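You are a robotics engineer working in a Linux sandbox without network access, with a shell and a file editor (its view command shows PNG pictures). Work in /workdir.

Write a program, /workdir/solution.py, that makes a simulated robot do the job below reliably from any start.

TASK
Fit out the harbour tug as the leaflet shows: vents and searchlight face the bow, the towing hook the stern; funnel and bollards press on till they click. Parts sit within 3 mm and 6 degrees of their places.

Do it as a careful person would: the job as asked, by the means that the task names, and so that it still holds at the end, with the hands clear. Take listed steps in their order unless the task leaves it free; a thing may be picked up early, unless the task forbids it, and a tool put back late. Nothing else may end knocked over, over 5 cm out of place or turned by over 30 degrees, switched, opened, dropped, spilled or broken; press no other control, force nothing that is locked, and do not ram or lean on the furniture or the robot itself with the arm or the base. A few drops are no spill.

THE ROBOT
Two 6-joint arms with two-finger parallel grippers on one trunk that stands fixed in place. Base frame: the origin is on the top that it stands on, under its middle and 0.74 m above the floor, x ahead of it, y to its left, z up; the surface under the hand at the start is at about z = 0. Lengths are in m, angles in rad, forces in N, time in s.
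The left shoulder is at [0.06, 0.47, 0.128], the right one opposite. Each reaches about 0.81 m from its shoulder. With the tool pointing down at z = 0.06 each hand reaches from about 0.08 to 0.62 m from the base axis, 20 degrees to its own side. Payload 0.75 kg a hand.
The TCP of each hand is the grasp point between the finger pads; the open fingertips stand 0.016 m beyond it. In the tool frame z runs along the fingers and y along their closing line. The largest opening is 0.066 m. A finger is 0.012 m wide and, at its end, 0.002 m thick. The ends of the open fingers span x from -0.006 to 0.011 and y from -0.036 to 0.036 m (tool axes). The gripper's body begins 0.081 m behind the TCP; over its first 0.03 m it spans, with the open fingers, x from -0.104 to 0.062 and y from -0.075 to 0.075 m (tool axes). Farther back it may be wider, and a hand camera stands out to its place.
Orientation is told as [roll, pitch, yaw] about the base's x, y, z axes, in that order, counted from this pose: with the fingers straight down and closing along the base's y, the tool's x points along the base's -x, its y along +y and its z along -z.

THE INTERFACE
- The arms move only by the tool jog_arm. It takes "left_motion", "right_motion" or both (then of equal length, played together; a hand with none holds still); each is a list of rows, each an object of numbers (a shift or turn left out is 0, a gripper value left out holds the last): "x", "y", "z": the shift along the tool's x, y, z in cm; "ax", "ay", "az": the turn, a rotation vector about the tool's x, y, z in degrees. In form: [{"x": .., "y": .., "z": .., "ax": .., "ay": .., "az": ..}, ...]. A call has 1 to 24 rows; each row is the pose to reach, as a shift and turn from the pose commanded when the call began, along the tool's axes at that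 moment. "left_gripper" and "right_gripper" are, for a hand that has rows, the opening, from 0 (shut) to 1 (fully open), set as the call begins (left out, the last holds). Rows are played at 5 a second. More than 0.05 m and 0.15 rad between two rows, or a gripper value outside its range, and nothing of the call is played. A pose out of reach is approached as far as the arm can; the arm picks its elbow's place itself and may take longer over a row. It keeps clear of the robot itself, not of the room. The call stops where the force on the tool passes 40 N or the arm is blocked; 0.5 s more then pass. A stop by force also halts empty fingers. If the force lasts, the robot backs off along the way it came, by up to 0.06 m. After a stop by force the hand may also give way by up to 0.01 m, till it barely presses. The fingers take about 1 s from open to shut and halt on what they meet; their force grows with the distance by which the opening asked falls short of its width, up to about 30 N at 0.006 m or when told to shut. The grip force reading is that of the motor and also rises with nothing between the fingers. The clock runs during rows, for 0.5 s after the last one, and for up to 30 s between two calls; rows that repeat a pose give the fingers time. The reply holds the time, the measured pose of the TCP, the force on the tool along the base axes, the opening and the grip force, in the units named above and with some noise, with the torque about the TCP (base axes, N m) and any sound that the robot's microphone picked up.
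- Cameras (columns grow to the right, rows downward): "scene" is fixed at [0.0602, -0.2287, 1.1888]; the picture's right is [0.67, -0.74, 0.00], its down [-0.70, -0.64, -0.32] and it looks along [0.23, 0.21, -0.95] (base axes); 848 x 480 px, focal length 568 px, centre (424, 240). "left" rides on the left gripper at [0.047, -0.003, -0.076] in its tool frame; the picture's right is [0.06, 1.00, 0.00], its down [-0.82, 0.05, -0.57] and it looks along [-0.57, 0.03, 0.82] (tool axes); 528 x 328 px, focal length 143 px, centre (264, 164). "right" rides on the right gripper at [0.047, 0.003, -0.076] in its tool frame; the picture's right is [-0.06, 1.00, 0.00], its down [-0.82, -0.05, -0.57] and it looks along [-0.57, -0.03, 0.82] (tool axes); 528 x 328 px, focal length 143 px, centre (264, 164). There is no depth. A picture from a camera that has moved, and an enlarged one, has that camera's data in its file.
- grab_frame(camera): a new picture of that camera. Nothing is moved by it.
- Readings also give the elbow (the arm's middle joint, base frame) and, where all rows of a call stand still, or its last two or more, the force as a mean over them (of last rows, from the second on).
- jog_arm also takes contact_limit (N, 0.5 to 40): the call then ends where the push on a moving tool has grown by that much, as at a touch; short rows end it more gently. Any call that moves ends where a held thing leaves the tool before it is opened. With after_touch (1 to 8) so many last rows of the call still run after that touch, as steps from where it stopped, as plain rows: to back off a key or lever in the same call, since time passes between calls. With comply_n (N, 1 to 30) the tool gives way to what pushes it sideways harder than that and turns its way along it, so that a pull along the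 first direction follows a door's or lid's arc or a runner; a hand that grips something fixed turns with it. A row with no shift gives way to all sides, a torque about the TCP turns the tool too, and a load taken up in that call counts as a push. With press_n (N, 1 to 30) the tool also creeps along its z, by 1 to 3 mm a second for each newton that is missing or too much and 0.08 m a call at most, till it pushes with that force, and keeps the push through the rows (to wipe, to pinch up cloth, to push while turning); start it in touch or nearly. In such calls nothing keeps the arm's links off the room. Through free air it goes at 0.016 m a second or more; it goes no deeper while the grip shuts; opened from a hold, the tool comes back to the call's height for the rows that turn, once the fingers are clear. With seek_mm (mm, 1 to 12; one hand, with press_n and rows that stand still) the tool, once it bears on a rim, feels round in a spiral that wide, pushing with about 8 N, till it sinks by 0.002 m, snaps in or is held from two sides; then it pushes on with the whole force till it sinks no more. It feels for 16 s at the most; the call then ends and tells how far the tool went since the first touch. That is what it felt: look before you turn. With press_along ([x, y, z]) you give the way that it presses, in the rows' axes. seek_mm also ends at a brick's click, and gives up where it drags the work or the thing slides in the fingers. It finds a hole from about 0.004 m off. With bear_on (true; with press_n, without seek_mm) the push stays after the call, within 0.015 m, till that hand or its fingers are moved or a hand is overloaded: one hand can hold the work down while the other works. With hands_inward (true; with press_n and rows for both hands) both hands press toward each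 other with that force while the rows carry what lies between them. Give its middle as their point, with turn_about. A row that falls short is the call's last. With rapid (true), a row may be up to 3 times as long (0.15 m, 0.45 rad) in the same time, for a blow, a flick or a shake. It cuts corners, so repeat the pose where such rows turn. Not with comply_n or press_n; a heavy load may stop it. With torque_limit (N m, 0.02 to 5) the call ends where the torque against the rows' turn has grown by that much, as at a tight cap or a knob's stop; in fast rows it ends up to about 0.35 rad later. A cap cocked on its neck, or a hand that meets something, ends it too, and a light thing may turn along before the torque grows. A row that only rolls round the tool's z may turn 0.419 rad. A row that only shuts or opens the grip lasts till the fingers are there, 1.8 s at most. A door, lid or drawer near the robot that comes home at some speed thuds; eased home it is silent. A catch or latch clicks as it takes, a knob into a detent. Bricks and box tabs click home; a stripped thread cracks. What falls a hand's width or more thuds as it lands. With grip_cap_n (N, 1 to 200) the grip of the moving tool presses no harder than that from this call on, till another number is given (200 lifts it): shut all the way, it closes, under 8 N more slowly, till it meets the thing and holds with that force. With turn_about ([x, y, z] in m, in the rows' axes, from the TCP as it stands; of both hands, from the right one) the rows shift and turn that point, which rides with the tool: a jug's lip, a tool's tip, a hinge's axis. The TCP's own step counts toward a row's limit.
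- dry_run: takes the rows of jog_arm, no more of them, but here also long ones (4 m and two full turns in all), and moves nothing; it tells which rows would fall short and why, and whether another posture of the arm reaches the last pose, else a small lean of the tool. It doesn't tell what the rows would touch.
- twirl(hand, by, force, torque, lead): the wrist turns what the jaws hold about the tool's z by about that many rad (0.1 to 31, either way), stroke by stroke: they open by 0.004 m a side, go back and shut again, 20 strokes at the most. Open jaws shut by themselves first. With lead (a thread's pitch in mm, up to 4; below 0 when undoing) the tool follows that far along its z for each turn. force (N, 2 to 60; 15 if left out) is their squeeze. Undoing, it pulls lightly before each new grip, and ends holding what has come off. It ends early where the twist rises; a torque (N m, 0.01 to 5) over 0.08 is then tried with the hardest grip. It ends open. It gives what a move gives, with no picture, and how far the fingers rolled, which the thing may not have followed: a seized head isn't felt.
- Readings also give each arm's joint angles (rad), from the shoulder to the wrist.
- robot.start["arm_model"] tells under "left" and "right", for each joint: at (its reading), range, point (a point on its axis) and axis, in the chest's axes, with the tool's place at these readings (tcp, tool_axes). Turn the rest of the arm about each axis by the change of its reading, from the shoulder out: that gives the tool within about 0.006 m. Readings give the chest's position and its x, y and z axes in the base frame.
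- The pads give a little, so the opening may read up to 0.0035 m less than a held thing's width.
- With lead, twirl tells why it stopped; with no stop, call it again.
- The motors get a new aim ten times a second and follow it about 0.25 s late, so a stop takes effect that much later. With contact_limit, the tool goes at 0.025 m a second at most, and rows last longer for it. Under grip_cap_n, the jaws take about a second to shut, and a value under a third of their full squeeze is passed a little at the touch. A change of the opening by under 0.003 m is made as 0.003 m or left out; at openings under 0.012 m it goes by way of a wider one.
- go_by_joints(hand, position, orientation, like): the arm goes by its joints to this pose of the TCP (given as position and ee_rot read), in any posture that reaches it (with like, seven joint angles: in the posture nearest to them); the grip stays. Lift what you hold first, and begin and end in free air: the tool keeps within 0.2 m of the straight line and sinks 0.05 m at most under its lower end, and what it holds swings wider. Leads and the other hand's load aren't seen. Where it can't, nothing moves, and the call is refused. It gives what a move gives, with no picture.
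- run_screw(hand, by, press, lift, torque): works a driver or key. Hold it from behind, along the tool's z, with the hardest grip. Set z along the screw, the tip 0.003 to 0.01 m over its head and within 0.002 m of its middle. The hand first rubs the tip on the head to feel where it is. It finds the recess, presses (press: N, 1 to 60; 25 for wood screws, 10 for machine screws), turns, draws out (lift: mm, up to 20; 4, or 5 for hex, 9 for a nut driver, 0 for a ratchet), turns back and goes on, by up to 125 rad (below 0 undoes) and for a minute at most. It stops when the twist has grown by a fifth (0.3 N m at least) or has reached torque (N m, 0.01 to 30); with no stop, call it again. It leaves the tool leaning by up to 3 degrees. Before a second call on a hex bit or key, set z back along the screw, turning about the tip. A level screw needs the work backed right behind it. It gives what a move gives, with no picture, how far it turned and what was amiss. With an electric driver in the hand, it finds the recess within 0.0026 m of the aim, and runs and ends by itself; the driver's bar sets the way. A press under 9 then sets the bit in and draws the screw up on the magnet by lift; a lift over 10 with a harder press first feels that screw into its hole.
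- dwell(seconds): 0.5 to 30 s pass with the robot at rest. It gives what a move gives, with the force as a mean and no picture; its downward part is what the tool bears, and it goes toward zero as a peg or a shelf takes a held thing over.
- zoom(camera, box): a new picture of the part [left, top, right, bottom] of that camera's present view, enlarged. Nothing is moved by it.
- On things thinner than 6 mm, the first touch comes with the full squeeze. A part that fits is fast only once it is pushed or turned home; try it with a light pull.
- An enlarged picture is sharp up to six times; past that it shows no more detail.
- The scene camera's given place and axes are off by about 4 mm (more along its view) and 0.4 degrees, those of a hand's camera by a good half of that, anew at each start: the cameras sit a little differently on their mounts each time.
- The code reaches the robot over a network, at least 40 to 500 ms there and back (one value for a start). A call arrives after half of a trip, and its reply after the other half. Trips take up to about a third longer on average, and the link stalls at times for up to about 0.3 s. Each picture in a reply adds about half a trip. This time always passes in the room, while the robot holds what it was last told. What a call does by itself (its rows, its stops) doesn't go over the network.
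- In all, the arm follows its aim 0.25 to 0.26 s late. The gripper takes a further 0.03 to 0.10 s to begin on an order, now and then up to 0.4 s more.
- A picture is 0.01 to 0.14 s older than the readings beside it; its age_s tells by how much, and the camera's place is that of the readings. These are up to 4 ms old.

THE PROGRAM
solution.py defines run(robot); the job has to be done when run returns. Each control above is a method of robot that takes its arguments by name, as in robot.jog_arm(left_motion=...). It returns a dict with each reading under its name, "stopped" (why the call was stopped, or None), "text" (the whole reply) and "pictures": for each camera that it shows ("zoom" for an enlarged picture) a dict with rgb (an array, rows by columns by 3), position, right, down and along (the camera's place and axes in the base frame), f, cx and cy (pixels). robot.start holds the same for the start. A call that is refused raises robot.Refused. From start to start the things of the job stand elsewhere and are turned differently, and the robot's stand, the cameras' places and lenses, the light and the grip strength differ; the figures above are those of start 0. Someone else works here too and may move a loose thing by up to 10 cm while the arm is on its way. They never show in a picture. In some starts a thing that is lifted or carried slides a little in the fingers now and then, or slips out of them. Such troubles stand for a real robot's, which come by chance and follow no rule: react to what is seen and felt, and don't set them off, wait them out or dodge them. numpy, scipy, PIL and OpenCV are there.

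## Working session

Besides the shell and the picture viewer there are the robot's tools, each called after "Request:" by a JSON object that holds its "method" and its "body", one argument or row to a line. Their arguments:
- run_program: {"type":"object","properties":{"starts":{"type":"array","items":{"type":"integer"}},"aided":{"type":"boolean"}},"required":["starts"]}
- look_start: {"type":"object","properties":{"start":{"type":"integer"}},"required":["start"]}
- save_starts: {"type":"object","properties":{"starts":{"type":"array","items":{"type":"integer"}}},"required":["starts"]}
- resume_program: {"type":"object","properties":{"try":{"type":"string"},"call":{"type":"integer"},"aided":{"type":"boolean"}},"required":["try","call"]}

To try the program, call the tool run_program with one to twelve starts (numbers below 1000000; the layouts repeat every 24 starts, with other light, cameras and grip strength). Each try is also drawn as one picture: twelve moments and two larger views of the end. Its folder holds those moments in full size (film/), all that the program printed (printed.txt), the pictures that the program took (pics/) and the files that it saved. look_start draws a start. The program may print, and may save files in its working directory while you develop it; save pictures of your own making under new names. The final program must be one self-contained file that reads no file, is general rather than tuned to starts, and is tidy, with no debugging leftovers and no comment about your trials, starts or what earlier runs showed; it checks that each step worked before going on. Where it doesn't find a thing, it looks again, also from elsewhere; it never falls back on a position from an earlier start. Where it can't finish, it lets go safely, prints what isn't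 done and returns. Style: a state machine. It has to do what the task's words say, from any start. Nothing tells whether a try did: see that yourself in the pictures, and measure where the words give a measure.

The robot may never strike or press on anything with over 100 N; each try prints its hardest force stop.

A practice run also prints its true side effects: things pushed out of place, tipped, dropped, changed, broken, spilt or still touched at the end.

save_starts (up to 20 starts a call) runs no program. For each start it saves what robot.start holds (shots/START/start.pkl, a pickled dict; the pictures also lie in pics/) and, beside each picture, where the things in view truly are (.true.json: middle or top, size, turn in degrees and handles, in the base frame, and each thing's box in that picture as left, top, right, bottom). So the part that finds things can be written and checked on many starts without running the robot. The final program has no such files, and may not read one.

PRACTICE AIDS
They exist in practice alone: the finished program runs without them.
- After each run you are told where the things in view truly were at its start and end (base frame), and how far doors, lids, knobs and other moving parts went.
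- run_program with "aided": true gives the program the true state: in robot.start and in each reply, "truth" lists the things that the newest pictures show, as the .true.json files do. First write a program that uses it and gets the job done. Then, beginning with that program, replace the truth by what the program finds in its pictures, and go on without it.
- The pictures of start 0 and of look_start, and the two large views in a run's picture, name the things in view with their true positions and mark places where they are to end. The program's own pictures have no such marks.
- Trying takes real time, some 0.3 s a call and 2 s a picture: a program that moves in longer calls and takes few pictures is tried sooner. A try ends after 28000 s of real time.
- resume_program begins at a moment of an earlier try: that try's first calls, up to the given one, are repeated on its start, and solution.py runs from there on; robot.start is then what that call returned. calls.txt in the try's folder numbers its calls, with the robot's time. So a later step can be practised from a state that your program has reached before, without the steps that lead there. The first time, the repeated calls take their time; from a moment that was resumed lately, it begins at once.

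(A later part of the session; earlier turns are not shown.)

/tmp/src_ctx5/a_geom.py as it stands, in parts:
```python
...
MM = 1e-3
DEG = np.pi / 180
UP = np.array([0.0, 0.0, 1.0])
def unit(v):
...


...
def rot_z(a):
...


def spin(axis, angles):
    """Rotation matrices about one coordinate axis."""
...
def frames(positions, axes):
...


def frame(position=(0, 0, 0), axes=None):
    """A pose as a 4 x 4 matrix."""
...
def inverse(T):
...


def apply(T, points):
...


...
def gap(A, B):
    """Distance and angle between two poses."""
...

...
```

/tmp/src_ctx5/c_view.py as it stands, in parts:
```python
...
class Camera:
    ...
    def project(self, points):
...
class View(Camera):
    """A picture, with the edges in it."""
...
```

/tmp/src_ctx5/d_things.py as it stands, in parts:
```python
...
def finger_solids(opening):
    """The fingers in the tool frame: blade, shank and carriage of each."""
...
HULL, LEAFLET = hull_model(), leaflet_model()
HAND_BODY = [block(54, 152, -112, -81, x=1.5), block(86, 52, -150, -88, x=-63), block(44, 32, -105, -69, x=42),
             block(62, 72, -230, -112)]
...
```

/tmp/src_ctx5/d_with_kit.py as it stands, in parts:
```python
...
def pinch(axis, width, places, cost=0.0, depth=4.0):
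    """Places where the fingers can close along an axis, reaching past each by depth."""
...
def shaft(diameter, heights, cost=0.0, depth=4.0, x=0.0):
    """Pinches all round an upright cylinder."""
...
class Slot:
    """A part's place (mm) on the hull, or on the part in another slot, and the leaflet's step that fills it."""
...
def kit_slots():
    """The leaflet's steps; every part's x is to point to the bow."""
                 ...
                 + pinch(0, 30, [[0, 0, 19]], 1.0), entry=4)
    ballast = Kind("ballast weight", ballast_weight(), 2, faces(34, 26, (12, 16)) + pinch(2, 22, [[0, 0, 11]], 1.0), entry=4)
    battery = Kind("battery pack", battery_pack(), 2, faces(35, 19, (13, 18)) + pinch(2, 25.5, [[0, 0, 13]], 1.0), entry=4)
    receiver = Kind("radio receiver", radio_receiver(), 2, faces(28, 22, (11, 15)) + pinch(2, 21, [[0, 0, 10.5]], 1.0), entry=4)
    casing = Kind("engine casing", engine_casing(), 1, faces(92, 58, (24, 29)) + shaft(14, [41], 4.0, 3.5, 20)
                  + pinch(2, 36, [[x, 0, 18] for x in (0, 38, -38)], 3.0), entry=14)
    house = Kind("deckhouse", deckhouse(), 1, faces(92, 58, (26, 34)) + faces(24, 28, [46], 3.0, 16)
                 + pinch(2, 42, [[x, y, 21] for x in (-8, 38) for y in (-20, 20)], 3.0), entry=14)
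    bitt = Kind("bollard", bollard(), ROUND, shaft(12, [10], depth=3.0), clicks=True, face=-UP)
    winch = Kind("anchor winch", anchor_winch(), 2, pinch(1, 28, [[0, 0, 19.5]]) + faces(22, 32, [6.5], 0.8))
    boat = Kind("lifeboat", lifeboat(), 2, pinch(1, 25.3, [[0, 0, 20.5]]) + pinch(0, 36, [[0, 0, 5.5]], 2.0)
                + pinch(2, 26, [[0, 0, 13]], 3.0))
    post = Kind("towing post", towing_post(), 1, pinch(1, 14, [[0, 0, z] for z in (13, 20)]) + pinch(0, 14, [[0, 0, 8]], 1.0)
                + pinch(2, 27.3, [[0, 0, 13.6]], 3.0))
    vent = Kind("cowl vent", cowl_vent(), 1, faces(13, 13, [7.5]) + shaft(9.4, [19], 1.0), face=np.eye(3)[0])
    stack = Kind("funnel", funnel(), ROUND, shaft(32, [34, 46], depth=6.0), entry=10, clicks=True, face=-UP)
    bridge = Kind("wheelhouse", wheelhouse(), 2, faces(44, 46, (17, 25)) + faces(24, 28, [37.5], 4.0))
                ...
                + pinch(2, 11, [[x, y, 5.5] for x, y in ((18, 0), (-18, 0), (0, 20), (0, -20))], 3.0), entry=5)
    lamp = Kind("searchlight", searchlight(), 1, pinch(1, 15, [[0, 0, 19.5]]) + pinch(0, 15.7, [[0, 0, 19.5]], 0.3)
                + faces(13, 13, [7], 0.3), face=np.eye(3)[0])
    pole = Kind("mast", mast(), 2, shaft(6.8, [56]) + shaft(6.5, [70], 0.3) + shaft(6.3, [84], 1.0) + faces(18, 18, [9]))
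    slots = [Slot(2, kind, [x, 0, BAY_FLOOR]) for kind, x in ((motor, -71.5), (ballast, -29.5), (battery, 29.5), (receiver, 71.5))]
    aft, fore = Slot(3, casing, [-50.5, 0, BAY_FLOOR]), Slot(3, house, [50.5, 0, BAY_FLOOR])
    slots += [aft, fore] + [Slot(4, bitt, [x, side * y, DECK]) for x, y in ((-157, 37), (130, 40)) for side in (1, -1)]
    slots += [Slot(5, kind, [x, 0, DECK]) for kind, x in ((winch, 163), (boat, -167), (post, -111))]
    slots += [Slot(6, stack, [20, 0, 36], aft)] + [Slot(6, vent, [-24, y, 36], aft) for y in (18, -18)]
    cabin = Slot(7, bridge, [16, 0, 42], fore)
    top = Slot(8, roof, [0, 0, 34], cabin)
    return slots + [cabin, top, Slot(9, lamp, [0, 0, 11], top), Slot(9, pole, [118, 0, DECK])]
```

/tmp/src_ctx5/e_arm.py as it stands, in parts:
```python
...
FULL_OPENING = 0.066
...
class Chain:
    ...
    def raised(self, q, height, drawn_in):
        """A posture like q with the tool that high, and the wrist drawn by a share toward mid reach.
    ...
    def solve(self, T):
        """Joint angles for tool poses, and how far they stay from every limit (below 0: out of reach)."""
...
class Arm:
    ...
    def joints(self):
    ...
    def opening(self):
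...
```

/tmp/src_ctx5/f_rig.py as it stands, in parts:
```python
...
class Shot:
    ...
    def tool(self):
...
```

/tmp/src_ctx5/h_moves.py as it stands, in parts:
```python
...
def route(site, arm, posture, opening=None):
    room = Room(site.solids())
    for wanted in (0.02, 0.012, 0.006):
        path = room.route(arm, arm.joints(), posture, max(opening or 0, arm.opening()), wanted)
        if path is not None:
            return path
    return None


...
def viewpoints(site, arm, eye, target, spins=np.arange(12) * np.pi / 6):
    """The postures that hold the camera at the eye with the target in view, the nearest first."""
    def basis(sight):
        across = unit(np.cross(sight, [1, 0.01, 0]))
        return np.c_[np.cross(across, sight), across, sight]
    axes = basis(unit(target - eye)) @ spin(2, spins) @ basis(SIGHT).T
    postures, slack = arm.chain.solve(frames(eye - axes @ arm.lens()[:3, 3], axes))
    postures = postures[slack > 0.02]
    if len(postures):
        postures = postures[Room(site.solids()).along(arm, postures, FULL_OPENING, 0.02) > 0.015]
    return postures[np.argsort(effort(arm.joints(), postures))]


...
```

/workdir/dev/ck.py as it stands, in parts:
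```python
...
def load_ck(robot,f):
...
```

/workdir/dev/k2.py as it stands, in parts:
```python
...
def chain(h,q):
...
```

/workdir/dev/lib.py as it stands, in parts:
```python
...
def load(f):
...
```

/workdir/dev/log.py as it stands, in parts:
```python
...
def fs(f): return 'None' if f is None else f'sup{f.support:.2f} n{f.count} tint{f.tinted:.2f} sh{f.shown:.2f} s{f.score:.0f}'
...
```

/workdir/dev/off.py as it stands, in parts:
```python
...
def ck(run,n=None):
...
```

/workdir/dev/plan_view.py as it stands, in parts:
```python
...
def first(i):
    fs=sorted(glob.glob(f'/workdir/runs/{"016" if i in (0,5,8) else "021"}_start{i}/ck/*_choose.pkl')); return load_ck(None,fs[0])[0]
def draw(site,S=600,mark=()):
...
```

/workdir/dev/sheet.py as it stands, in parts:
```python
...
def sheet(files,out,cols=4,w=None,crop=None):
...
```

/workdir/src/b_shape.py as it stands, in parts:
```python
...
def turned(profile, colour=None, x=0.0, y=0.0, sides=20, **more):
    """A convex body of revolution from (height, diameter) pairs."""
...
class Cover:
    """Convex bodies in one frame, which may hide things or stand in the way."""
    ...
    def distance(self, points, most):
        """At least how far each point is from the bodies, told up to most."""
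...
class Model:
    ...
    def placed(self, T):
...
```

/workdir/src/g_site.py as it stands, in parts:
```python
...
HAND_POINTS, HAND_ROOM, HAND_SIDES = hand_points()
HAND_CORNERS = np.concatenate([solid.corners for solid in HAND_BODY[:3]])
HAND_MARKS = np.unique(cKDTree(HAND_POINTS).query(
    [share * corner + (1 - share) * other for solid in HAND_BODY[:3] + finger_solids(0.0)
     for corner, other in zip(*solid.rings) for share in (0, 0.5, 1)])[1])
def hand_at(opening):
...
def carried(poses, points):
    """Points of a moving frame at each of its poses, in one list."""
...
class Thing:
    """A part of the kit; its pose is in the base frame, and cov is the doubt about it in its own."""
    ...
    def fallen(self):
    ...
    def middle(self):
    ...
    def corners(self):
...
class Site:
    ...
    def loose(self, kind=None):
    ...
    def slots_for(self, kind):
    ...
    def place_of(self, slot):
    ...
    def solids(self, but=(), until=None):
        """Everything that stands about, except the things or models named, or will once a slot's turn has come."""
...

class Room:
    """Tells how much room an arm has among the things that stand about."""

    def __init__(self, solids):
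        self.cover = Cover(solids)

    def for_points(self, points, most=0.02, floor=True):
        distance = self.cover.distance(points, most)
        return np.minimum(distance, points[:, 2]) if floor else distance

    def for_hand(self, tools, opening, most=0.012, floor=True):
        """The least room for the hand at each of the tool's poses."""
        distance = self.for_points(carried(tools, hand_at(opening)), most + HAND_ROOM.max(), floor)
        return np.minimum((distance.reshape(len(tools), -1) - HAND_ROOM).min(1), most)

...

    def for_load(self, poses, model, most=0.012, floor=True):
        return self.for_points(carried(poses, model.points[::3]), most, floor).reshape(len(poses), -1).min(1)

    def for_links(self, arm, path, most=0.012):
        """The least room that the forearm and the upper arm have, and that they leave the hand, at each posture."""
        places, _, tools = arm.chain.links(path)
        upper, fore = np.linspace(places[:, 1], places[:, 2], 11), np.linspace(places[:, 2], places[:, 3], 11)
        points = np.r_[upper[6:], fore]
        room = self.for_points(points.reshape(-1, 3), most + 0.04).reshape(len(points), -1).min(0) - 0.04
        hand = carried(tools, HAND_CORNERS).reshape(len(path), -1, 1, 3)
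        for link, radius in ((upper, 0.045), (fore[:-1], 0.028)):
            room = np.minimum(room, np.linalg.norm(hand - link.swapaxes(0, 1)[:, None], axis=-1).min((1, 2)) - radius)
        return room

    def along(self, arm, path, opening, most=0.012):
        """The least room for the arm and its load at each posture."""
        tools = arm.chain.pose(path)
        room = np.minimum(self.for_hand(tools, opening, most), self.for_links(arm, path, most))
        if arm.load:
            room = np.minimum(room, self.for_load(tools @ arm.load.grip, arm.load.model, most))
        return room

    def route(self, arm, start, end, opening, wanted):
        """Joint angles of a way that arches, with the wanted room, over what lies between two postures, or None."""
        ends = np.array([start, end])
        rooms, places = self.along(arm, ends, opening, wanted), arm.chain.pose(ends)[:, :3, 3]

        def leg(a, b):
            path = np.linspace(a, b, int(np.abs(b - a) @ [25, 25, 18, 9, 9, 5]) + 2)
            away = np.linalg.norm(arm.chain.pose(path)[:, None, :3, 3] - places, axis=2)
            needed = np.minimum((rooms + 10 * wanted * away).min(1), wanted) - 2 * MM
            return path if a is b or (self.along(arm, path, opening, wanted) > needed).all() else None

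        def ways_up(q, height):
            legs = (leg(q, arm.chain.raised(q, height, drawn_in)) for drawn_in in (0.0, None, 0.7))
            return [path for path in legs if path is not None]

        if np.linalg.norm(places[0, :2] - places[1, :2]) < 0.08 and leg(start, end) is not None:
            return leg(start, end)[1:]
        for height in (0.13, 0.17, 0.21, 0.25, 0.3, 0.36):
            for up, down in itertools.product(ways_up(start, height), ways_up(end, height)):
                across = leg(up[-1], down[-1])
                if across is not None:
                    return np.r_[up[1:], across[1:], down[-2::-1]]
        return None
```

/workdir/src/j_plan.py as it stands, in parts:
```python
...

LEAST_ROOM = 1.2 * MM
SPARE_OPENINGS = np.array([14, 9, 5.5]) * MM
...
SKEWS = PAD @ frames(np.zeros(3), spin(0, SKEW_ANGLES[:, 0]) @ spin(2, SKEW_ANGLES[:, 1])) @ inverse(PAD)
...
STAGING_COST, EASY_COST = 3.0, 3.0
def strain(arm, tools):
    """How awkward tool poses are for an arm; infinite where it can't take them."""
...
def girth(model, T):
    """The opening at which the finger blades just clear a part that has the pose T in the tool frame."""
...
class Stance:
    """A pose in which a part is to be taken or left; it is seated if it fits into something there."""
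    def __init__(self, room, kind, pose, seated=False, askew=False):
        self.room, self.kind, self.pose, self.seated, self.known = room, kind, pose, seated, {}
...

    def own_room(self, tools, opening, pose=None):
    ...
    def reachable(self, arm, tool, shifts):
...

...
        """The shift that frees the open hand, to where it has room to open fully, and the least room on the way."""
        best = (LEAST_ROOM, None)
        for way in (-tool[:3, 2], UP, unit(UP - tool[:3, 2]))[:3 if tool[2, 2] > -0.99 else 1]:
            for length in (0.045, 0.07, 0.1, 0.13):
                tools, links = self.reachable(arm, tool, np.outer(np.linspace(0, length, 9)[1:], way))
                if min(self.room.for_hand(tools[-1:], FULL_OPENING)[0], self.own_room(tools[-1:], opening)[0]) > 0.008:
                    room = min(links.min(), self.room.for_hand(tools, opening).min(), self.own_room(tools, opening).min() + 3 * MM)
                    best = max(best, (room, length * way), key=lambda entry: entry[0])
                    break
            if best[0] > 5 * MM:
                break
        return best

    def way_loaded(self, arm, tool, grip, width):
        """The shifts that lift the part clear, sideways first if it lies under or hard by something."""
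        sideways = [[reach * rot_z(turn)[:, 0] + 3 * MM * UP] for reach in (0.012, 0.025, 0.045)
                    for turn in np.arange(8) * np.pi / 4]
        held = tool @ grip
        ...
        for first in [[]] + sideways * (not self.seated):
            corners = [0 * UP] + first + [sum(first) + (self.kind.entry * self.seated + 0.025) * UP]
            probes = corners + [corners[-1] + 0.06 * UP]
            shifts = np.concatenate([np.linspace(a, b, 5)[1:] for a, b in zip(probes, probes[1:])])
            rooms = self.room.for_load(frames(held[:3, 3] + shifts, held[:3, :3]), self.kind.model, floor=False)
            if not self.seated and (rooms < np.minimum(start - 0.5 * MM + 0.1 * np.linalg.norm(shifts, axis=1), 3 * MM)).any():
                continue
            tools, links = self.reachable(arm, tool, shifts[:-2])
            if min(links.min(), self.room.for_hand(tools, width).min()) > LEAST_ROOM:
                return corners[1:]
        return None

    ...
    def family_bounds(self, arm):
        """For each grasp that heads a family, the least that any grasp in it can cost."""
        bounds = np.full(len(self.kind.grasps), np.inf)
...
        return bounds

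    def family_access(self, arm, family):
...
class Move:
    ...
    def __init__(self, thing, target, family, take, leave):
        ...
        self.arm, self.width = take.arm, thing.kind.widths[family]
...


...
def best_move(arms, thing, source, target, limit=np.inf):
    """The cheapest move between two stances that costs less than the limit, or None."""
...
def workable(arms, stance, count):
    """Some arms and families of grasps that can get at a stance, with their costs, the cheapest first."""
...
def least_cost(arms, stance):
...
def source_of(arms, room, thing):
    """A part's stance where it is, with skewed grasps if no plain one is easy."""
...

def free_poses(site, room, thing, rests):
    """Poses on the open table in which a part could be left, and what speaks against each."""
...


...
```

```bash
cd /workdir && python3 - <<'E'
p='/workdir/src/j_plan.py'; s=open(p).read()
a=s.index("def free_poses("); 
s=s[:a]+'''def free_places(site, thing, keep_clear):
    """Some places spread over the open table where a part could be left, and what speaks against each."""
    places = np.stack(np.meshgrid(np.arange(0.03, 0.53, 0.02), np.arange(-0.42, 0.43, 0.02), [0.0]), -1).reshape(-1, 3)
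    hull, cover = site.hull()[:3, 3], Cover(site.solids([thing]) + list(keep_clear))
    places = places[(places[:, 0] < hull[0] + 0.05) | (np.abs(places[:, 1] - hull[1]) > 0.25)]
    radius = np.linalg.norm(thing.model.size[:2]) / 2
    spare = np.min([cover.distance(places + z * UP, radius + 0.08) for z in (0.012, 0.04, 0.07)], 0) - radius
    costs = np.where(spare > 0.012, 25 * (0.08 - spare) + np.linalg.norm(places - thing.middle(), axis=1), np.inf)
    costs += 30 * np.maximum(np.linalg.norm([places - arm.chain.base[:3, 3] for arm in site.rig.arms.values()], axis=2).min(0) - 0.47, 0)
    found = []
    while len(found) < 10 and np.isfinite(costs.min()):
        found.append((costs.min(), places[costs.argmin()]))
        costs[np.linalg.norm(places - found[-1][1], axis=1) < 0.09] = np.inf
    return found


def stages(site, thing, rest, stances, keep_clear):
    """Poses of a part in one rest on the open table, each with the least that moves to some stances can cost."""
    kind, places = thing.kind, free_places(site, thing, keep_clear)
    turns = spin(2, np.arange(12) * np.pi / 6 / (kind.turns if abs(rest[2, 2]) > 0.99 else 1))
    poses = np.array([frame(place, turn) @ rest for _, place in places for turn in turns]).reshape(-1, 4, 4)
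    tools = rest @ kind.grasps
    clear = (tools[:, 2, 2] < 0.1) & (Room([]).roughly_for_hand(tools, kind.widths + SPARE_OPENINGS[-1]) > LEAST_ROOM)
    least = np.full((len(stances), len(poses)), np.inf)
    for arm in site.rig.arms.values():
        bounds = np.array([stance.family_bounds(arm) + kind.costs for stance in stances])[:, kind.families]
        useful = clear & np.isfinite(bounds).any(0)
        strains = strain(arm, poses[:, None] @ kind.grasps[useful])
        least = np.minimum(least, (bounds[:, None, useful] + strains).min(2, initial=np.inf))
    costs = least.sum(0) + np.repeat([cost for cost, _ in places], len(turns))
    return [(cost, pose) for cost, pose in zip(costs, poses) if cost < np.inf]


def move_by_stages(site, thing, source, target, limit=np.inf, keep_clear=()):
    """The first of two moves that take a part to its target by way of the table, and their cost together."""
    kind, arms, best = thing.kind, list(site.rig.arms.values()), None
    rests = [rest for rest in kind.rests if rest[2, 2] > (-0.2 if thing.fallen() or kind.clicks else 0.9)]
    found = [entry for rest in rests for entry in stages(site, thing, rest, (source, target), keep_clear)]
    tried = []
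    for bound, pose in sorted(found, key=lambda entry: entry[0]):
        if len(tried) > (5 if best else 15) or bound > limit + 0.5:
            break
        if sum(gap(pose, other)[0] < 0.03 for other in tried) < 3:
            tried.append(pose)
            second = best_move(arms, thing, Stance(target.room, kind, pose), target, limit)
            first = second and best_move(arms, thing, source, Stance(source.room, kind, pose), limit - second.cost)
            if first:
                best, limit = first, first.cost + second.cost
    return best, limit


def move_aside(site, thing, source, keep_clear=()):
    """A move that takes a part to a free place, as upright as it can be turned."""
    for rest in sorted(thing.kind.rests, key=lambda rest: -rest[2, 2]):
        for _, pose in sorted(stages(site, thing, rest, [source], keep_clear), key=lambda entry: entry[0])[:24:4]:
            move = best_move(list(site.rig.arms.values()), thing, source, Stance(source.room, thing.kind, pose))
            if move:
                return move
    return None


def plan(site, thing, slot):
    """The next move that brings a part toward a slot, and what it costs to get there."""
    arms, room = list(site.rig.arms.values()), Room(site.solids([thing]))
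    source, target = source_of(arms, room, thing), Stance(room, thing.kind, site.place_of(slot), True)
    direct = best_move(arms, thing, source, target)
    if direct and direct.cost < STAGING_COST + 3 * thing.kind.clicks:
        return direct, direct.cost
    staged, cost = move_by_stages(site, thing, source, target, direct.cost - STAGING_COST if direct else np.inf)
    return staged or direct, cost + STAGING_COST


def fetch(site, thing, keep_clear=()):
    """A move that takes a part to where it will be easy to fit from."""
    slot = site.slots_for(thing.kind)[-1]
    source = source_of(list(site.rig.arms.values()), Room(site.solids([thing])), thing)
    target = Stance(Room(site.solids([thing], slot)), thing.kind, site.place_of(slot), True)
    return move_by_stages(site, thing, source, target, np.inf, keep_clear)[0] or move_aside(site, thing, source, keep_clear)


def make_room(site, thing):
    """A move that takes away a loose part which keeps the hand from another, if that helps much."""
    arms, others = list(site.rig.arms.values()), [other for other in site.loose() if other is not thing]
    alone = source_of(arms, Room(site.solids(site.loose())), thing)
    now = least_cost(arms, source_of(arms, Room(site.solids([thing])), thing))
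    for cost, arm, family in workable(arms, alone, 4):
        take = alone.family_access(arm, family)
        tools = frames(take.tool[:3, 3] + np.linspace(0 * UP, take.empty, 6), take.tool[:3, :3])
        rooms = [Room(other.model.placed(other.pose)).for_hand(tools, take.opening, floor=False).min() for other in others]
        swept_out = [(solid, tool) for tool in tools[::5] for solid in HAND_BODY + finger_solids(take.opening)]
        for k in np.argsort(rooms) if cost < now - STAGING_COST else ():
            move = rooms[k] < 5 * MM and fetch(site, others[k], swept_out)
            if move and move.take.cost < now:
                return move
    return None


def forestall(site, thing):
    """A move that is needed now because the parts fitted meanwhile would keep the hand from a part, or None."""
    arms, slot = list(site.rig.arms.values()), site.slots_for(thing.kind)[-1]
    gone = [other for other in site.loose() if site.slots_for(other.kind)[-1].step < slot.step] + [thing]
    later = least_cost(arms, source_of(arms, Room(site.solids(gone, slot)), thing))
    if later < EASY_COST + 1:
        return None
    now = least_cost(arms, source_of(arms, Room(site.solids([thing])), thing))
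    alone = least_cost(arms, source_of(arms, Room(site.solids(site.loose())), thing))
    if alone > later - STAGING_COST:
        return None
    return make_room(site, thing) or (fetch(site, thing) if now < later - 1 else None)
'''
open(p,'w').write(s)
p='/workdir/src/d_with_kit.py'; s=open(p).read()
s=s.replace("[Slot(6, stack, [20, 0, 36], aft)] + [Slot(6, vent, [-24, y, 36], aft) for y in (18, -18)]","[Slot(6, vent, [-24, y, 36], aft) for y in (18, -18)] + [Slot(6, stack, [20, 0, 36], aft)]")
open(p,'w').write(s)
p='/workdir/dev/plan_view.py'; s=open(p).read()
s=s.replace("return load_ck(None,fs[0])[0]","""job=load_ck(None,fs[0])[0]
    K={s.kind.name:s.kind for s in job.site.slots}; job.site.slots=kit_slots()
    for s in job.site.slots: s.kind=K[s.kind.name]
    return job""")
open(p,'w').write(s)
E
export OMP_NUM_THREADS=1 OPENBLAS_NUM_THREADS=1; (timeout 570 python3 dev/j4.py 0 1 2 3 4 5 > /tmp/a.txt 2>&1 & timeout 570 python3 dev/j4.py 6 7 8 9 10 11 > /tmp/b.txt 2>&1; wait); cat /tmp/a.txt /tmp/b.txt | cut -c1-200 | uniq | head -150
```

```text
0
   FORESTALL bollard vent l w13 [0d o14 c0.3|0d o14 c0.7] stage[0.25 0.36] 1s
    bollard r w12 [30d o15 c2.3|60d o7 c4.7] seat 5s
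    bollard r w12 [37d o15 c4.3|53d o10 c3.5] seat 3s
    bollard l w12 [49d o26 c10.5 side skew30|45d o15 c4.3] stage[0.06 0.27] 1s
    bollard l w12 [37d o15 c3.1|53d o15 c3.7] seat 0s
   13 s
1
    receiver l w28 [39d o17 c4.7 side skew11|38d o14 c1.2] stage[0.13 0.1 ] 3s
    bollard l w12 [38d o15 c3.5|53d o15 c3.7] seat 9s
    + bollard
    bollard r w12 [52d o15 c4.4|37d o7 c2.6] seat 0s
    post r w14 [23d o22 c6.5 skew30|8d o14 c0.1] stage[0.18 0.08] 1s
    + funnel
   28 s
2
    casing l w58 [0d o8 c0.0|0d o8 c0.0] seat 26s
    deckhouse l w58 [18d o8 c4.7 side skew11|15d o8 c0.3] seat 0s
    bollard r w12 [37d o15 c3.4|52d o10 c3.5] seat 18s
    bollard l w12 [17d o9 c3.1|8d o14 c0.7] stage[0.29 0.37] 32s
  STUCK 4 [('bollard', array([0.076, 0.077, 0.007])), ('bollard', array([0.08 , 0.079, 0.008]))]
   104 s
3
    bollard l w12 [38d o15 c4.1|52d o15 c2.7] seat 8s
    + bollard
    bollard l w12 [37d o15 c3.1|52d o15 c3.7] seat 2s
    bollard r w12 [25d o15 c7.4 skew23|23d o15 c1.8] stage[ 0.29 -0.29] 1s
    bollard r w12 [52d o15 c4.4|38d o7 c2.6] seat 1s
    + funnel
   30 s
4
    bollard l w12 [38d o15 c4.0|52d o15 c2.7] seat 8s
    bollard r w12 [47d o20 c5.7 skew20|45d o10 c3.1] seat 6s
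    + bollard
    bollard l w12 [37d o15 c3.1|52d o15 c3.7] seat 1s
    + cowl vent
    vent l w9 [31d o21 c6.9 skew22|23d o17 c0.5] stage[0.47 0.28] 1s
   28 s
5
    + radio receiver
    bollard r w12 [33d o11 c3.9|60d o7 c4.7] seat 5s
    + bollard
    bollard l w12 [52d o15 c4.7|38d o15 c1.9] seat 2s
    + bollard
   12 s
6
    + radio receiver
    bollard r w12 [37d o15 c3.6|52d o10 c3.5] seat 5s
    + bollard
    bollard l w12 [45d o15 c3.8|45d o15 c2.4] seat 3s
    bollard l w12 [17d o6 c3.7|8d o15 c0.8] stage[ 0.12 -0.11] 1s
    post l w14 [27d o11 c6.4 skew22|15d o14 c0.4] seat 0s
   16 s
7
    bollard l w12 [30d o15 c3.4|60d o15 c4.2] seat 6s
    + bollard
   19 s
8
    bollard r w12 [38d o15 c2.6|53d o10 c4.2] seat 6s
    + bollard
  STUCK 4 [('bollard', array([0.46 , 0.04 , 0.008]))]
   18 s
9
    + bollard
    bollard l w12 [37d o15 c3.1|53d o15 c3.7] seat 1s
  STUCK 4 [('bollard', array([0.463, 0.03 , 0.007]))]
   16 s
10
   FORESTALL funnel mast r w7 [15d o14 c0.5|15d o14 c0.3] stage[ 0.39 -0.28] 5s
    bollard l w12 [45d o15 c3.8|45d o15 c2.0] seat 0s
    + bollard
    funnel l w32 [31d o5 c4.5|8d o14 c0.1] stage[0.37 0.37] 3s
   26 s
11
    bollard r w12 [30d o15 c2.9|60d o7 c4.7] seat 3s
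    bollard l w12 [37d o15 c4.7|53d o15 c3.6] seat 2s
    + bollard
   8 s
```

```bash
cd /workdir && python3 - <<'E'
p='/workdir/src/g_site.py'; s=open(p).read()
a=s.index("class Room:")
s=s[:a]+'''class Room:
    """Tells how much room an arm has among the things that stand about; a load is a model with its grip."""

    def __init__(self, solids):
        self.cover = Cover(solids)

    def for_points(self, points, most=0.02, floor=True):
        distance = self.cover.distance(points, most)
        return np.minimum(distance, points[:, 2] + 1.2 * MM) if floor else distance

    def for_hand(self, tools, opening, most=0.012, floor=True):
        """The least room for the hand at each of the tool's poses."""
        distance = self.for_points(carried(tools, hand_at(opening)), most + HAND_ROOM.max(), floor)
        return np.minimum((distance.reshape(len(tools), -1) - HAND_ROOM).min(1), most)

    def roughly_for_hand(self, tools, openings):
        """The same from a few points on the hand only, with an opening for each pose."""
        points = carried(tools, HAND_POINTS[HAND_MARKS]).reshape(len(tools), len(HAND_MARKS), 3)
        points += np.outer(openings / 2, HAND_SIDES[HAND_MARKS])[..., None] * tools[:, None, :3, 1]
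        distance = self.for_points(points.reshape(-1, 3), 0.012).reshape(points.shape[:2])
        return (distance - HAND_ROOM[HAND_MARKS]).min(1)

    def for_load(self, poses, model, most=0.012, floor=True):
        return self.for_points(carried(poses, model.points[::3]), most, floor).reshape(len(poses), -1).min(1)

    def for_links(self, arm, path, most=0.012):
        """The least room that the forearm and the upper arm have, and that they leave the hand, at each posture."""
        places, _, tools = arm.chain.links(path)
        upper, fore = np.linspace(places[:, 1], places[:, 2], 11), np.linspace(places[:, 2], places[:, 3], 11)
        points = np.r_[upper[6:], fore]
        room = self.for_points(points.reshape(-1, 3), most + 0.04).reshape(len(points), -1).min(0) - 0.04
        hand = carried(tools, HAND_CORNERS).reshape(len(path), -1, 1, 3)
        for link, radius in ((upper, 0.045), (fore[:-1], 0.028)):
            room = np.minimum(room, np.linalg.norm(hand - link.swapaxes(0, 1)[:, None], axis=-1).min((1, 2)) - radius)
        return room

    def along(self, arm, path, opening, load=None, most=0.012):
        """The least room for the arm and its load at each posture."""
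        tools = arm.chain.pose(path)
        room = np.minimum(self.for_hand(tools, opening, most), self.for_links(arm, path, most))
        return np.minimum(room, self.for_load(tools @ load[1], load[0], most)) if load else room


class Router:
    """Finds ways for an arm that keep the wanted room, or gain it on leaving the postures at their ends."""

    def __init__(self, room, arm, ends, opening, load, wanted):
        self.room, self.arm, self.ends, self.hand, self.wanted = room, arm, np.array(ends), (opening, load, wanted), wanted
        self.rooms, self.places = room.along(arm, self.ends, *self.hand), arm.chain.pose(self.ends)[:, :3, 3]

    def leg(self, a, b):
        """Joint angles along the direct way between two postures, or None if it isn't free."""
        path = np.linspace(a, b, int(np.abs(b - a) @ [25, 25, 18, 9, 9, 5]) + 2)
        away = np.linalg.norm(self.arm.chain.pose(path)[:, None, :3, 3] - self.places, axis=2)
        needed = np.minimum((self.rooms + 10 * self.wanted * away).min(1), self.wanted) - 2 * MM
        return path if a is b or (self.room.along(self.arm, path, *self.hand) > needed).all() else None

    def ways_up(self, q, height):
        for drawn_in in (0.0, None, 0.7):
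            path = self.leg(q, self.arm.chain.raised(q, height, drawn_in))
            if path is not None:
                yield path

    def route(self):
        """Joint angles of a way that arches over what lies between the two ends, or None."""
        start, end = self.ends
        if np.linalg.norm(self.places[0, :2] - self.places[1, :2]) < 0.08 and self.leg(start, end) is not None:
            return self.leg(start, end)[1:]
        for height in (0.13, 0.17, 0.21, 0.25, 0.3, 0.36):
            for up, down in itertools.product(self.ways_up(start, height), self.ways_up(end, height)):
                across = self.leg(up[-1], down[-1])
                if across is not None:
                    return np.r_[up[1:], across[1:], down[-2::-1]]
        return None
'''
open(p,'w').write(s)
p='/workdir/src/h_moves.py'; s=open(p).read()
s=s.replace('''    room = Room(site.solids())
    for wanted in (0.02, 0.012, 0.006):
        path = room.route(arm, arm.joints(), posture, max(opening or 0, arm.opening()), wanted)
''','''    room, load = Room(site.solids()), arm.load and (arm.load.model, arm.load.grip)
    for wanted in (0.02, 0.012, 0.006, 0.003):
        path = Router(room, arm, (arm.joints(), posture), max(opening or 0, arm.opening()), load, wanted).route()
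''')
s=s.replace("along(arm, postures, FULL_OPENING, 0.02)","along(arm, postures, FULL_OPENING, None, 0.02)")
open(p,'w').write(s)
p='/workdir/src/j_plan.py'; s=open(p).read()
a=s.index("    def way_empty("); b=s.index("    def way_loaded(")
s=s[:a]+'''    def leads_out(self, arm, tool, opening, load=None):
        """Whether the arm can rise into free air from a tool pose."""
        q = arm.chain.solve(tool)[0]
        return any(True for _ in Router(self.room, arm, [q], opening, load, 0.006).ways_up(q, 0.25))

    def way_empty(self, arm, tool, opening):
        """The least room on the way that frees the open hand, and its shift."""
        best = (LEAST_ROOM, None)
        for way in (-tool[:3, 2], UP, unit(UP - tool[:3, 2]))[:3 if tool[2, 2] > -0.99 else 1]:
            for length in (0.045, 0.03, 0.07, 0.1, 0.13):
                tools, links = self.reachable(arm, tool, np.outer(np.linspace(0, length, 9)[1:], way))
                own = self.own_room(tools, opening)
                room = min(links.min(), self.room.for_hand(tools, opening).min(), own.min() + 3 * MM)
                if room <= best[0] and length < 0.04:
                    break
                if room > best[0] and own[-1] > 0.009 and self.leads_out(arm, tools[-1], opening):
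                    best = (room, length * way)
                    break
            if best[0] > 5 * MM:
                break
        return best

'''+s[b:]
s=s.replace('''            probes = corners + [corners[-1] + 0.06 * UP]
            shifts = np.concatenate([np.linspace(a, b, 5)[1:] for a, b in zip(probes, probes[1:])])
''','''            shifts = np.concatenate([np.linspace(a, b, 5)[1:] for a, b in zip(corners, corners[1:])])
''')
s=s.replace('''            tools, links = self.reachable(arm, tool, shifts[:-2])
            if min(links.min(), self.room.for_hand(tools, width).min()) > LEAST_ROOM:
''','''            tools, links = self.reachable(arm, tool, shifts)
            if min(links.min(), self.room.for_hand(tools, width).min()) > LEAST_ROOM and self.leads_out(
                    arm, tools[-1], width, (self.kind.model, grip)):
''')
s=s.replace("        self.cost = thing.kind.costs[family] + take.cost + leave.cost","        self.cost = thing.kind.costs[family] + take.cost + target.weight * leave.cost")
s=s.replace("        self.skews = len(SKEWS) if askew else 1\n","        self.skews, self.weight = len(SKEWS) if askew else 1, 1.5 if seated else 1.0\n")
s=s.replace("        np.minimum.at(bounds, self.kind.families, self.bounds(arm).min(1))","        np.minimum.at(bounds, self.kind.families, self.weight * self.bounds(arm).min(1))")
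open(p,'w').write(s)
E
export OMP_NUM_THREADS=1 OPENBLAS_NUM_THREADS=1; (timeout 570 python3 dev/j4.py 0 1 3 4 5 > /tmp/a.txt 2>&1 & timeout 570 python3 dev/j4.py 6 7 8 9 10 11 > /tmp/b.txt 2>&1; wait); cat /tmp/a.txt /tmp/b.txt | cut -c1-200 | uniq | head -150
```

```text
0
   FORESTALL bollard vent l w13 [0d o14 c0.0|0d o14 c0.2] stage[0.25 0.36] 2s
    bollard r w12 [45d o15 c4.4|45d o10 c3.5] seat 4s
    bollard l w12 [30d o6 c4.4|0d o14 c0.0] stage[0.39 0.35] 2s
   19 s
1
    receiver l w28 [39d o17 c4.7 side skew11|38d o14 c1.2] stage[0.13 0.1 ] 9s
    bollard l w12 [38d o15 c2.4|53d o15 c2.3] stage[0.37 0.42] 11s
    bollard l w12 [0d o14 c0.3|0d o14 c0.0] stage[0.14 0.09] 9s
    + bollard
    post r w14 [23d o20 c6.1 skew22|8d o14 c0.1] stage[0.18 0.08] 1s
    + funnel
   53 s
3
    bollard l w12 [53d o15 c4.4|37d o15 c1.5] seat 18s
    bollard r w12 [0d o14 c0.3|0d o14 c0.0] stage[ 0.24 -0.25] 15s
    bollard r w12 [45d o15 c2.8|45d o10 c3.1] seat 16s
    bollard l w12 [8d o14 c0.1|8d o14 c0.2] stage[0.16 0.21] 9s
    bollard l w12 [45d o15 c2.8|45d o7 c3.2] seat 9s
    bollard r w12 [38d o15 c4.3 side|38d o15 c2.2] stage[ 0.26 -0.21] 4s
    + funnel
   80 s
4
    bollard l w12 [38d o15 c3.3|52d o15 c2.7] seat 12s
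    + bollard
    vent l w9 [31d o21 c6.9 skew22|23d o17 c0.5] stage[0.37 0.28] 2s
   45 s
5
    + radio receiver
    bollard l w12 [37d o15 c2.2|52d o15 c2.7] seat 11s
    + bollard
  STUCK 4 [('bollard', array([0.218, 0.084, 0.01 ]))]
   33 s
6
    + radio receiver
    + bollard
    post l w14 [27d o11 c6.4 skew22|15d o14 c0.4] seat 3s
   22 s
7
    bollard l w12 [30d o15 c2.4|60d o15 c4.2] seat 9s
    + bollard
   28 s
8
    bollard r w12 [38d o15 c1.5|52d o10 c3.5] seat 9s
    + bollard
    bollard l w12 [17d o22 c5.3 skew20|8d o14 c0.2] stage[0.2  0.03] 1s
    + funnel
   26 s
9
    bollard l w12 [52d o15 c4.9|37d o15 c1.5] seat 10s
    + bollard
  STUCK 4 [('bollard', array([0.463, 0.03 , 0.007]))]
   29 s
10
    + drive motor
   FORESTALL funnel mast r w7 [15d o14 c0.5|15d o14 c0.3] stage[ 0.31 -0.34] 8s
    bollard l w12 [45d o15 c3.4|45d o15 c2.0] seat 10s
    + bollard
    + funnel
   48 s
11
    bollard r w12 [30d o15 c1.9|60d o7 c4.7] seat 5s
    + bollard
   13 s
```

```bash
cd /workdir && python3 - <<'E'
p='/workdir/src/d_with_kit.py'; s=open(p).read()
s=s.replace('''shaft(12, [10], depth=3.0), clicks=True''','''shaft(12, [10], depth=3.0) + pinch(2, 22, [[0, 0, 11]], 1.0, 3.0), clicks=True''')
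open(p,'w').write(s)
E
cat > dev/j6.py <<'E'
from j4 import *
if sys.argv[1]=='real':
    R=[]
    for i in range(12):
        site=first(i).site; c=Cover(HULL.placed(site.hull()))
        for t in site.things:
            P=apply(t.pose,t.model.points); loc=apply(inverse(site.hull()),t.middle())
            R.append((c.distance(P,.1).min()*1e3,min(np.linalg.norm((t.middle()-a.chain.base[:3,3])[:2]) for a in site.rig.arms.values()),loc[0]*1e3,loc[1]*1e3,t.kind.name))
    print([(round(r[0]),round(r[2]),round(r[3]),r[4][-5:]) for r in sorted(R)[:24]]); print(np.round(sorted(r[1] for r in R)[-14:],3)); print(sum(r[0]<40 for r in R)/12, [(round(r[2]),round(r[3]),r[4][-5:]) for r in sorted(R,key=lambda r:-r[1])[:14]])
    print([first(i).site.hull()[:2,3].round(3).tolist() for i in range(12)])
else:
    rng=np.random.default_rng(int(sys.argv[1])); t0=time.time(); n=0; bad=[]; sites=[first(i).site for i in range(12)]; C=[]
    while time.time()-t0<float(sys.argv[2]):
        site=sites[rng.integers(12)]; arms=list(site.rig.arms.values()); slot=site.slots[rng.integers(20)]; k=slot.kind; room=Room(site.solids(site.things))
        T=frame([rng.uniform(.15,.55),rng.uniform(-.35,.35),0],rot_z(rng.uniform(0,6.28)))@k.usual[0]; th=Thing(k,T,None)
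        d=Cover(HULL.placed(site.hull())).distance(apply(T,k.model.points),.1).min(); loc=apply(inverse(site.hull()),th.middle())
        if not .008<d<.04 or min(np.linalg.norm((th.middle()-a.chain.base[:3,3])[:2]) for a in arms)>.625: continue
        if Cover(HULL.placed(site.hull())).distance(th.middle()[None]*[1,1,0]+.07*UP,.1)[0]<.008: continue
        n+=1; c=least_cost(arms,source_of(arms,room,th)); C.append(c)
        if c>12: print(k.name,f'{c:.1f} d{d*1e3:.0f}',(loc[:2]*1e3).round(),th.middle()[:2].round(3),flush=True)
    print(n,np.percentile(np.minimum(C,99),[50,70,80,90,95]).round(1))
E
export OMP_NUM_THREADS=1 OPENBLAS_NUM_THREADS=1; python3 dev/j6.py real; (timeout 570 python3 dev/j4.py 8 9 > /tmp/a.txt 2>&1 & timeout 570 python3 dev/j6.py 1 150 > /tmp/b.txt 2>&1; wait); cat /tmp/a.txt /tmp/b.txt | cut -c1-200 | uniq | head -90
```

```text
[(5, 72, 120, 'house'), (7, -247, 14, 'asing'), (9, 51, 123, 'house'), (10, 246, -57, 'house'), (11, 18, 88, 'mast'), (14, -112, 125, 'asing'), (16, 32, 92, 'mast'), (16, 55, -106, 'house'), (16, -67, 106, 'unnel'), (17, -43, -84, 'eiver'), (17, 264, -5, 'mast'), (18, 266, 50, 'house'), (22, -117, 111, 'unnel'), (23, -124, -105, 'house'), (24, -49, 96, 'unnel'), (24, -226, 27, 'motor'), (24, 15, 119, 'unnel'), (24, -77, -87, 'light'), (24, -91, 99, ' vent'), (25, -115, -100, ' vent'), (25, -91, 105, 'eboat'), (26, -164, -93, 'motor'), (26, -182, 60, 'llard'), (27, 30, -97, 'eiver')]
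[0.577 0.585 0.585 0.587 0.591 0.592 0.595 0.596 0.599 0.603 0.606 0.621 0.627 0.636]
4.75 [(51, 123, 'house'), (74, 125, ' post'), (-28, 146, 'motor'), (15, 119, 'unnel'), (32, 92, 'mast'), (-30, 154, 'llard'), (-21, 95, 'llard'), (193, 182, 'house'), (-91, 105, 'eboat'), (72, 120, 'house'), (-66, 127, ' vent'), (-91, 99, ' vent'), (-28, 94, 'llard'), (162, 126, ' pack')]
[[0.372, 0.055], [0.369, 0.059], [0.377, 0.06], [0.369, 0.059], [0.373, -0.038], [0.321, -0.043], [0.318, 0.008], [0.271, 0.059], [0.366, 0.011], [0.368, 0.009], [0.272, 0.009], [0.318, -0.091]]
8
    bollard r w12 [38d o15 c1.5|52d o10 c3.5] seat 9s
    + bollard
    bollard l w12 [17d o22 c5.3 skew20|8d o14 c0.2] stage[0.2  0.03] 2s
    + funnel
   27 s
9
    bollard l w12 [52d o15 c4.9|37d o15 c1.5] seat 11s
    + bollard
  STUCK 4 [('bollard', array([0.463, 0.03 , 0.007]))]
   30 s
deckhouse inf d13 [-100. -105.] [0.213 0.008]
searchlight inf d26 [36. 92.] [0.469 0.024]
anchor winch inf d14 [81. 83.] [ 0.452 -0.022]
funnel inf d16 [-23.  90.] [0.459 0.081]
lifeboat inf d11 [33. 84.] [ 0.45  -0.021]
anchor winch inf d14 [-48.  83.] [0.456 0.01 ]
towing post inf d24 [11. 93.] [0.459 0.001]
bollard inf d35 [-3. 95.] [0.464 0.012]
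cowl vent inf d14 [105.  80.] [ 0.457 -0.045]
radio receiver inf d22 [65. 88.] [ 0.465 -0.005]
towing post inf d23 [-48. -88.] [0.23  0.056]
drive motor 12.2 d21 [42. 90.] [0.462 0.013]
bollard inf d28 [-3. 86.] [ 0.458 -0.035]
bollard inf d25 [32. 84.] [ 0.457 -0.07 ]
483 [1.  2.  2.9 4.2 5.5]
```

```bash
cd /workdir && cat > dev/j7.py <<'E'
from j4 import *
site=first(9).site; arms=list(site.rig.arms.values()); th=min(site.things,key=lambda t:np.linalg.norm(t.middle()[:2]-[.463,.03]))
print(th.middle(),th.pose[:3,2],arms[0].chain.limits.T)
st=Stance(Room(site.solids(site.things)),th.kind,th.pose,askew=True)
for arm in arms:
    b=st.bounds(arm); print(arm.side,np.isfinite(b).sum())
    for idx in np.argsort(b,axis=None)[:min(12,np.isfinite(b).sum())]:
        g,s=divmod(idx,b.shape[1]); tool=th.pose@th.kind.grasps[g]@SKEWS[s]; w=th.kind.widths[g]; least=max(girth(th.model,inverse(tool)@th.pose),w)
        print(f'{b[g,s]:.1f} w{w*1e3:.0f} g{least*1e3:.0f}',SKEW_ANGLES[s]/DEG,tool[:3,2].round(2),'room',st.room.for_hand(tool[None],least+.0055)*1e3,st.way_empty(arm,tool,least+.0055),st.way_loaded(arm,tool,inverse(th.kind.grasps[g]),w),arm.chain.solve(tool)[0][2].round(2))
E
python3 dev/j7.py
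```

```text
[0.4632 0.0303 0.0072] [-0.3034 -0.9529 -0.0007] [[-2.9543 -1.7151  0.1349 -2.9543 -1.7326 -2.9543]
 [ 2.9543  1.1217  3.0067  2.9543  2.0991  2.9543]]
left 3
6.7 w12 g18 [ 0. 20.] [-0.38 -0.52 -0.77] room [-2.3253] (0.0012, None) None 0.7
8.6 w12 g17 [-11.  20.] [-0.4  -0.5  -0.77] room [-0.7694] (np.float64(0.0024068700671195983), array([0.0095, 0.012 , 0.0423])) [array([0.   , 0.   , 0.025])] 0.62
8.7 w12 g19 [22.  0.] [-0.38 -0.57 -0.73] room [-2.1761] (0.0012, None) None 0.78
right 0
```

```bash
cd /workdir && sed -i 's/^LEAST_ROOM = 1.2 \* MM/LEAST_ROOM = -1.5 * MM/' src/j_plan.py && sed -i 's/if c>12: print/if c>10: print/' dev/j6.py && export OMP_NUM_THREADS=1 OPENBLAS_NUM_THREADS=1; (timeout 570 python3 dev/j4.py 9 5 > /tmp/a.txt 2>&1 & timeout 570 python3 dev/j6.py 1 170 > /tmp/b.txt 2>&1; wait); cat /tmp/a.txt /tmp/b.txt | cut -c1-200 | uniq | head -90
```

```text
9
    bollard l w12 [52d o15 c4.9|37d o15 c1.5] seat 25s
    bollard l w12 [0d o14 c0.0|0d o14 c0.0] stage[ 0.18 -0.03] 17s
    bollard r w12 [37d o15 c2.2|52d o10 c3.5] seat 19s
    bollard l w12 [7d o14 c0.6|8d o14 c0.2] stage[ 0.2  -0.03] 11s
    bollard r w12 [52d o15 c3.4|37d o7 c2.6] seat 11s
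    bollard l w12 [40d o14 c11.9 skew23|38d o15 c2.2] stage[0.5  0.41] 4s
    + towing post
    funnel l w32 [40d o14 c3.6|52d o14 c2.2] seat 0s
   94 s
5
    + radio receiver
    bollard l w12 [37d o15 c2.2|52d o15 c2.7] seat 22s
    bollard l w12 [0d o15 c0.0|0d o15 c0.0] stage[0.4  0.31] 16s
    bollard l w12 [52d o15 c3.4|38d o15 c1.9] seat 12s
    + bollard
   68 s
deckhouse inf d13 [-100. -105.] [0.213 0.008]
searchlight 13.9 d26 [36. 92.] [0.469 0.024]
anchor winch 10.7 d14 [81. 83.] [ 0.452 -0.022]
funnel inf d16 [-23.  90.] [0.459 0.081]
lifeboat inf d11 [33. 84.] [ 0.45  -0.021]
anchor winch inf d14 [-48.  83.] [0.456 0.01 ]
towing post 11.5 d24 [11. 93.] [0.459 0.001]
bollard inf d35 [-3. 95.] [0.464 0.012]
radio receiver 11.3 d22 [65. 88.] [ 0.465 -0.005]
towing post 11.3 d23 [-48. -88.] [0.23  0.056]
drive motor 11.3 d21 [42. 90.] [0.462 0.013]
410 [0.9 2.  2.8 4.3 5.6]
```

```bash
cd /workdir
cat > dev/b1.py <<'E'
from off import *
K=KIND['bollard']; ims=[]
for run in sys.argv[1:]:
    job=ck(run); 
    for t in job.site.things:
        if t.kind.name!='bollard': continue
        f=glob.glob(f'runs/{run}*/d/{t.seen:03d}_*.pkl')[0]; d=load(f); v=View(d,d['est']); c=v.project(t.middle()[None])[0]; s=v.f/np.linalg.norm(t.middle()-v.pose[:3,3])/1000
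        im=cv2.getRectSubPix(v.rgb[...,::-1].copy(),(int(40*s),int(40*s)),tuple(map(float,c))); im=cv2.resize(im,(240,240),interpolation=cv2.INTER_CUBIC)
        im=np.uint8(255*(im/255)**.6); h=(v.project(apply(t.pose,[[0,0,.028]]))[0]-c)*6/s+120; cv2.circle(im,(int(h[0]),int(h[1])),4,(0,0,255),-1)
        cv2.putText(im,f'{run[4:]} {t.seen} {s:.1f} {t.sure}',(3,14),0,.45,(0,255,255),1); ims.append(im)
sheet(ims,'t1.png',8)
E
python3 dev/b1.py 021_start9 021_start2 021_start7 021_start4 021_start6 021_start3
```

```text
(no output)
```

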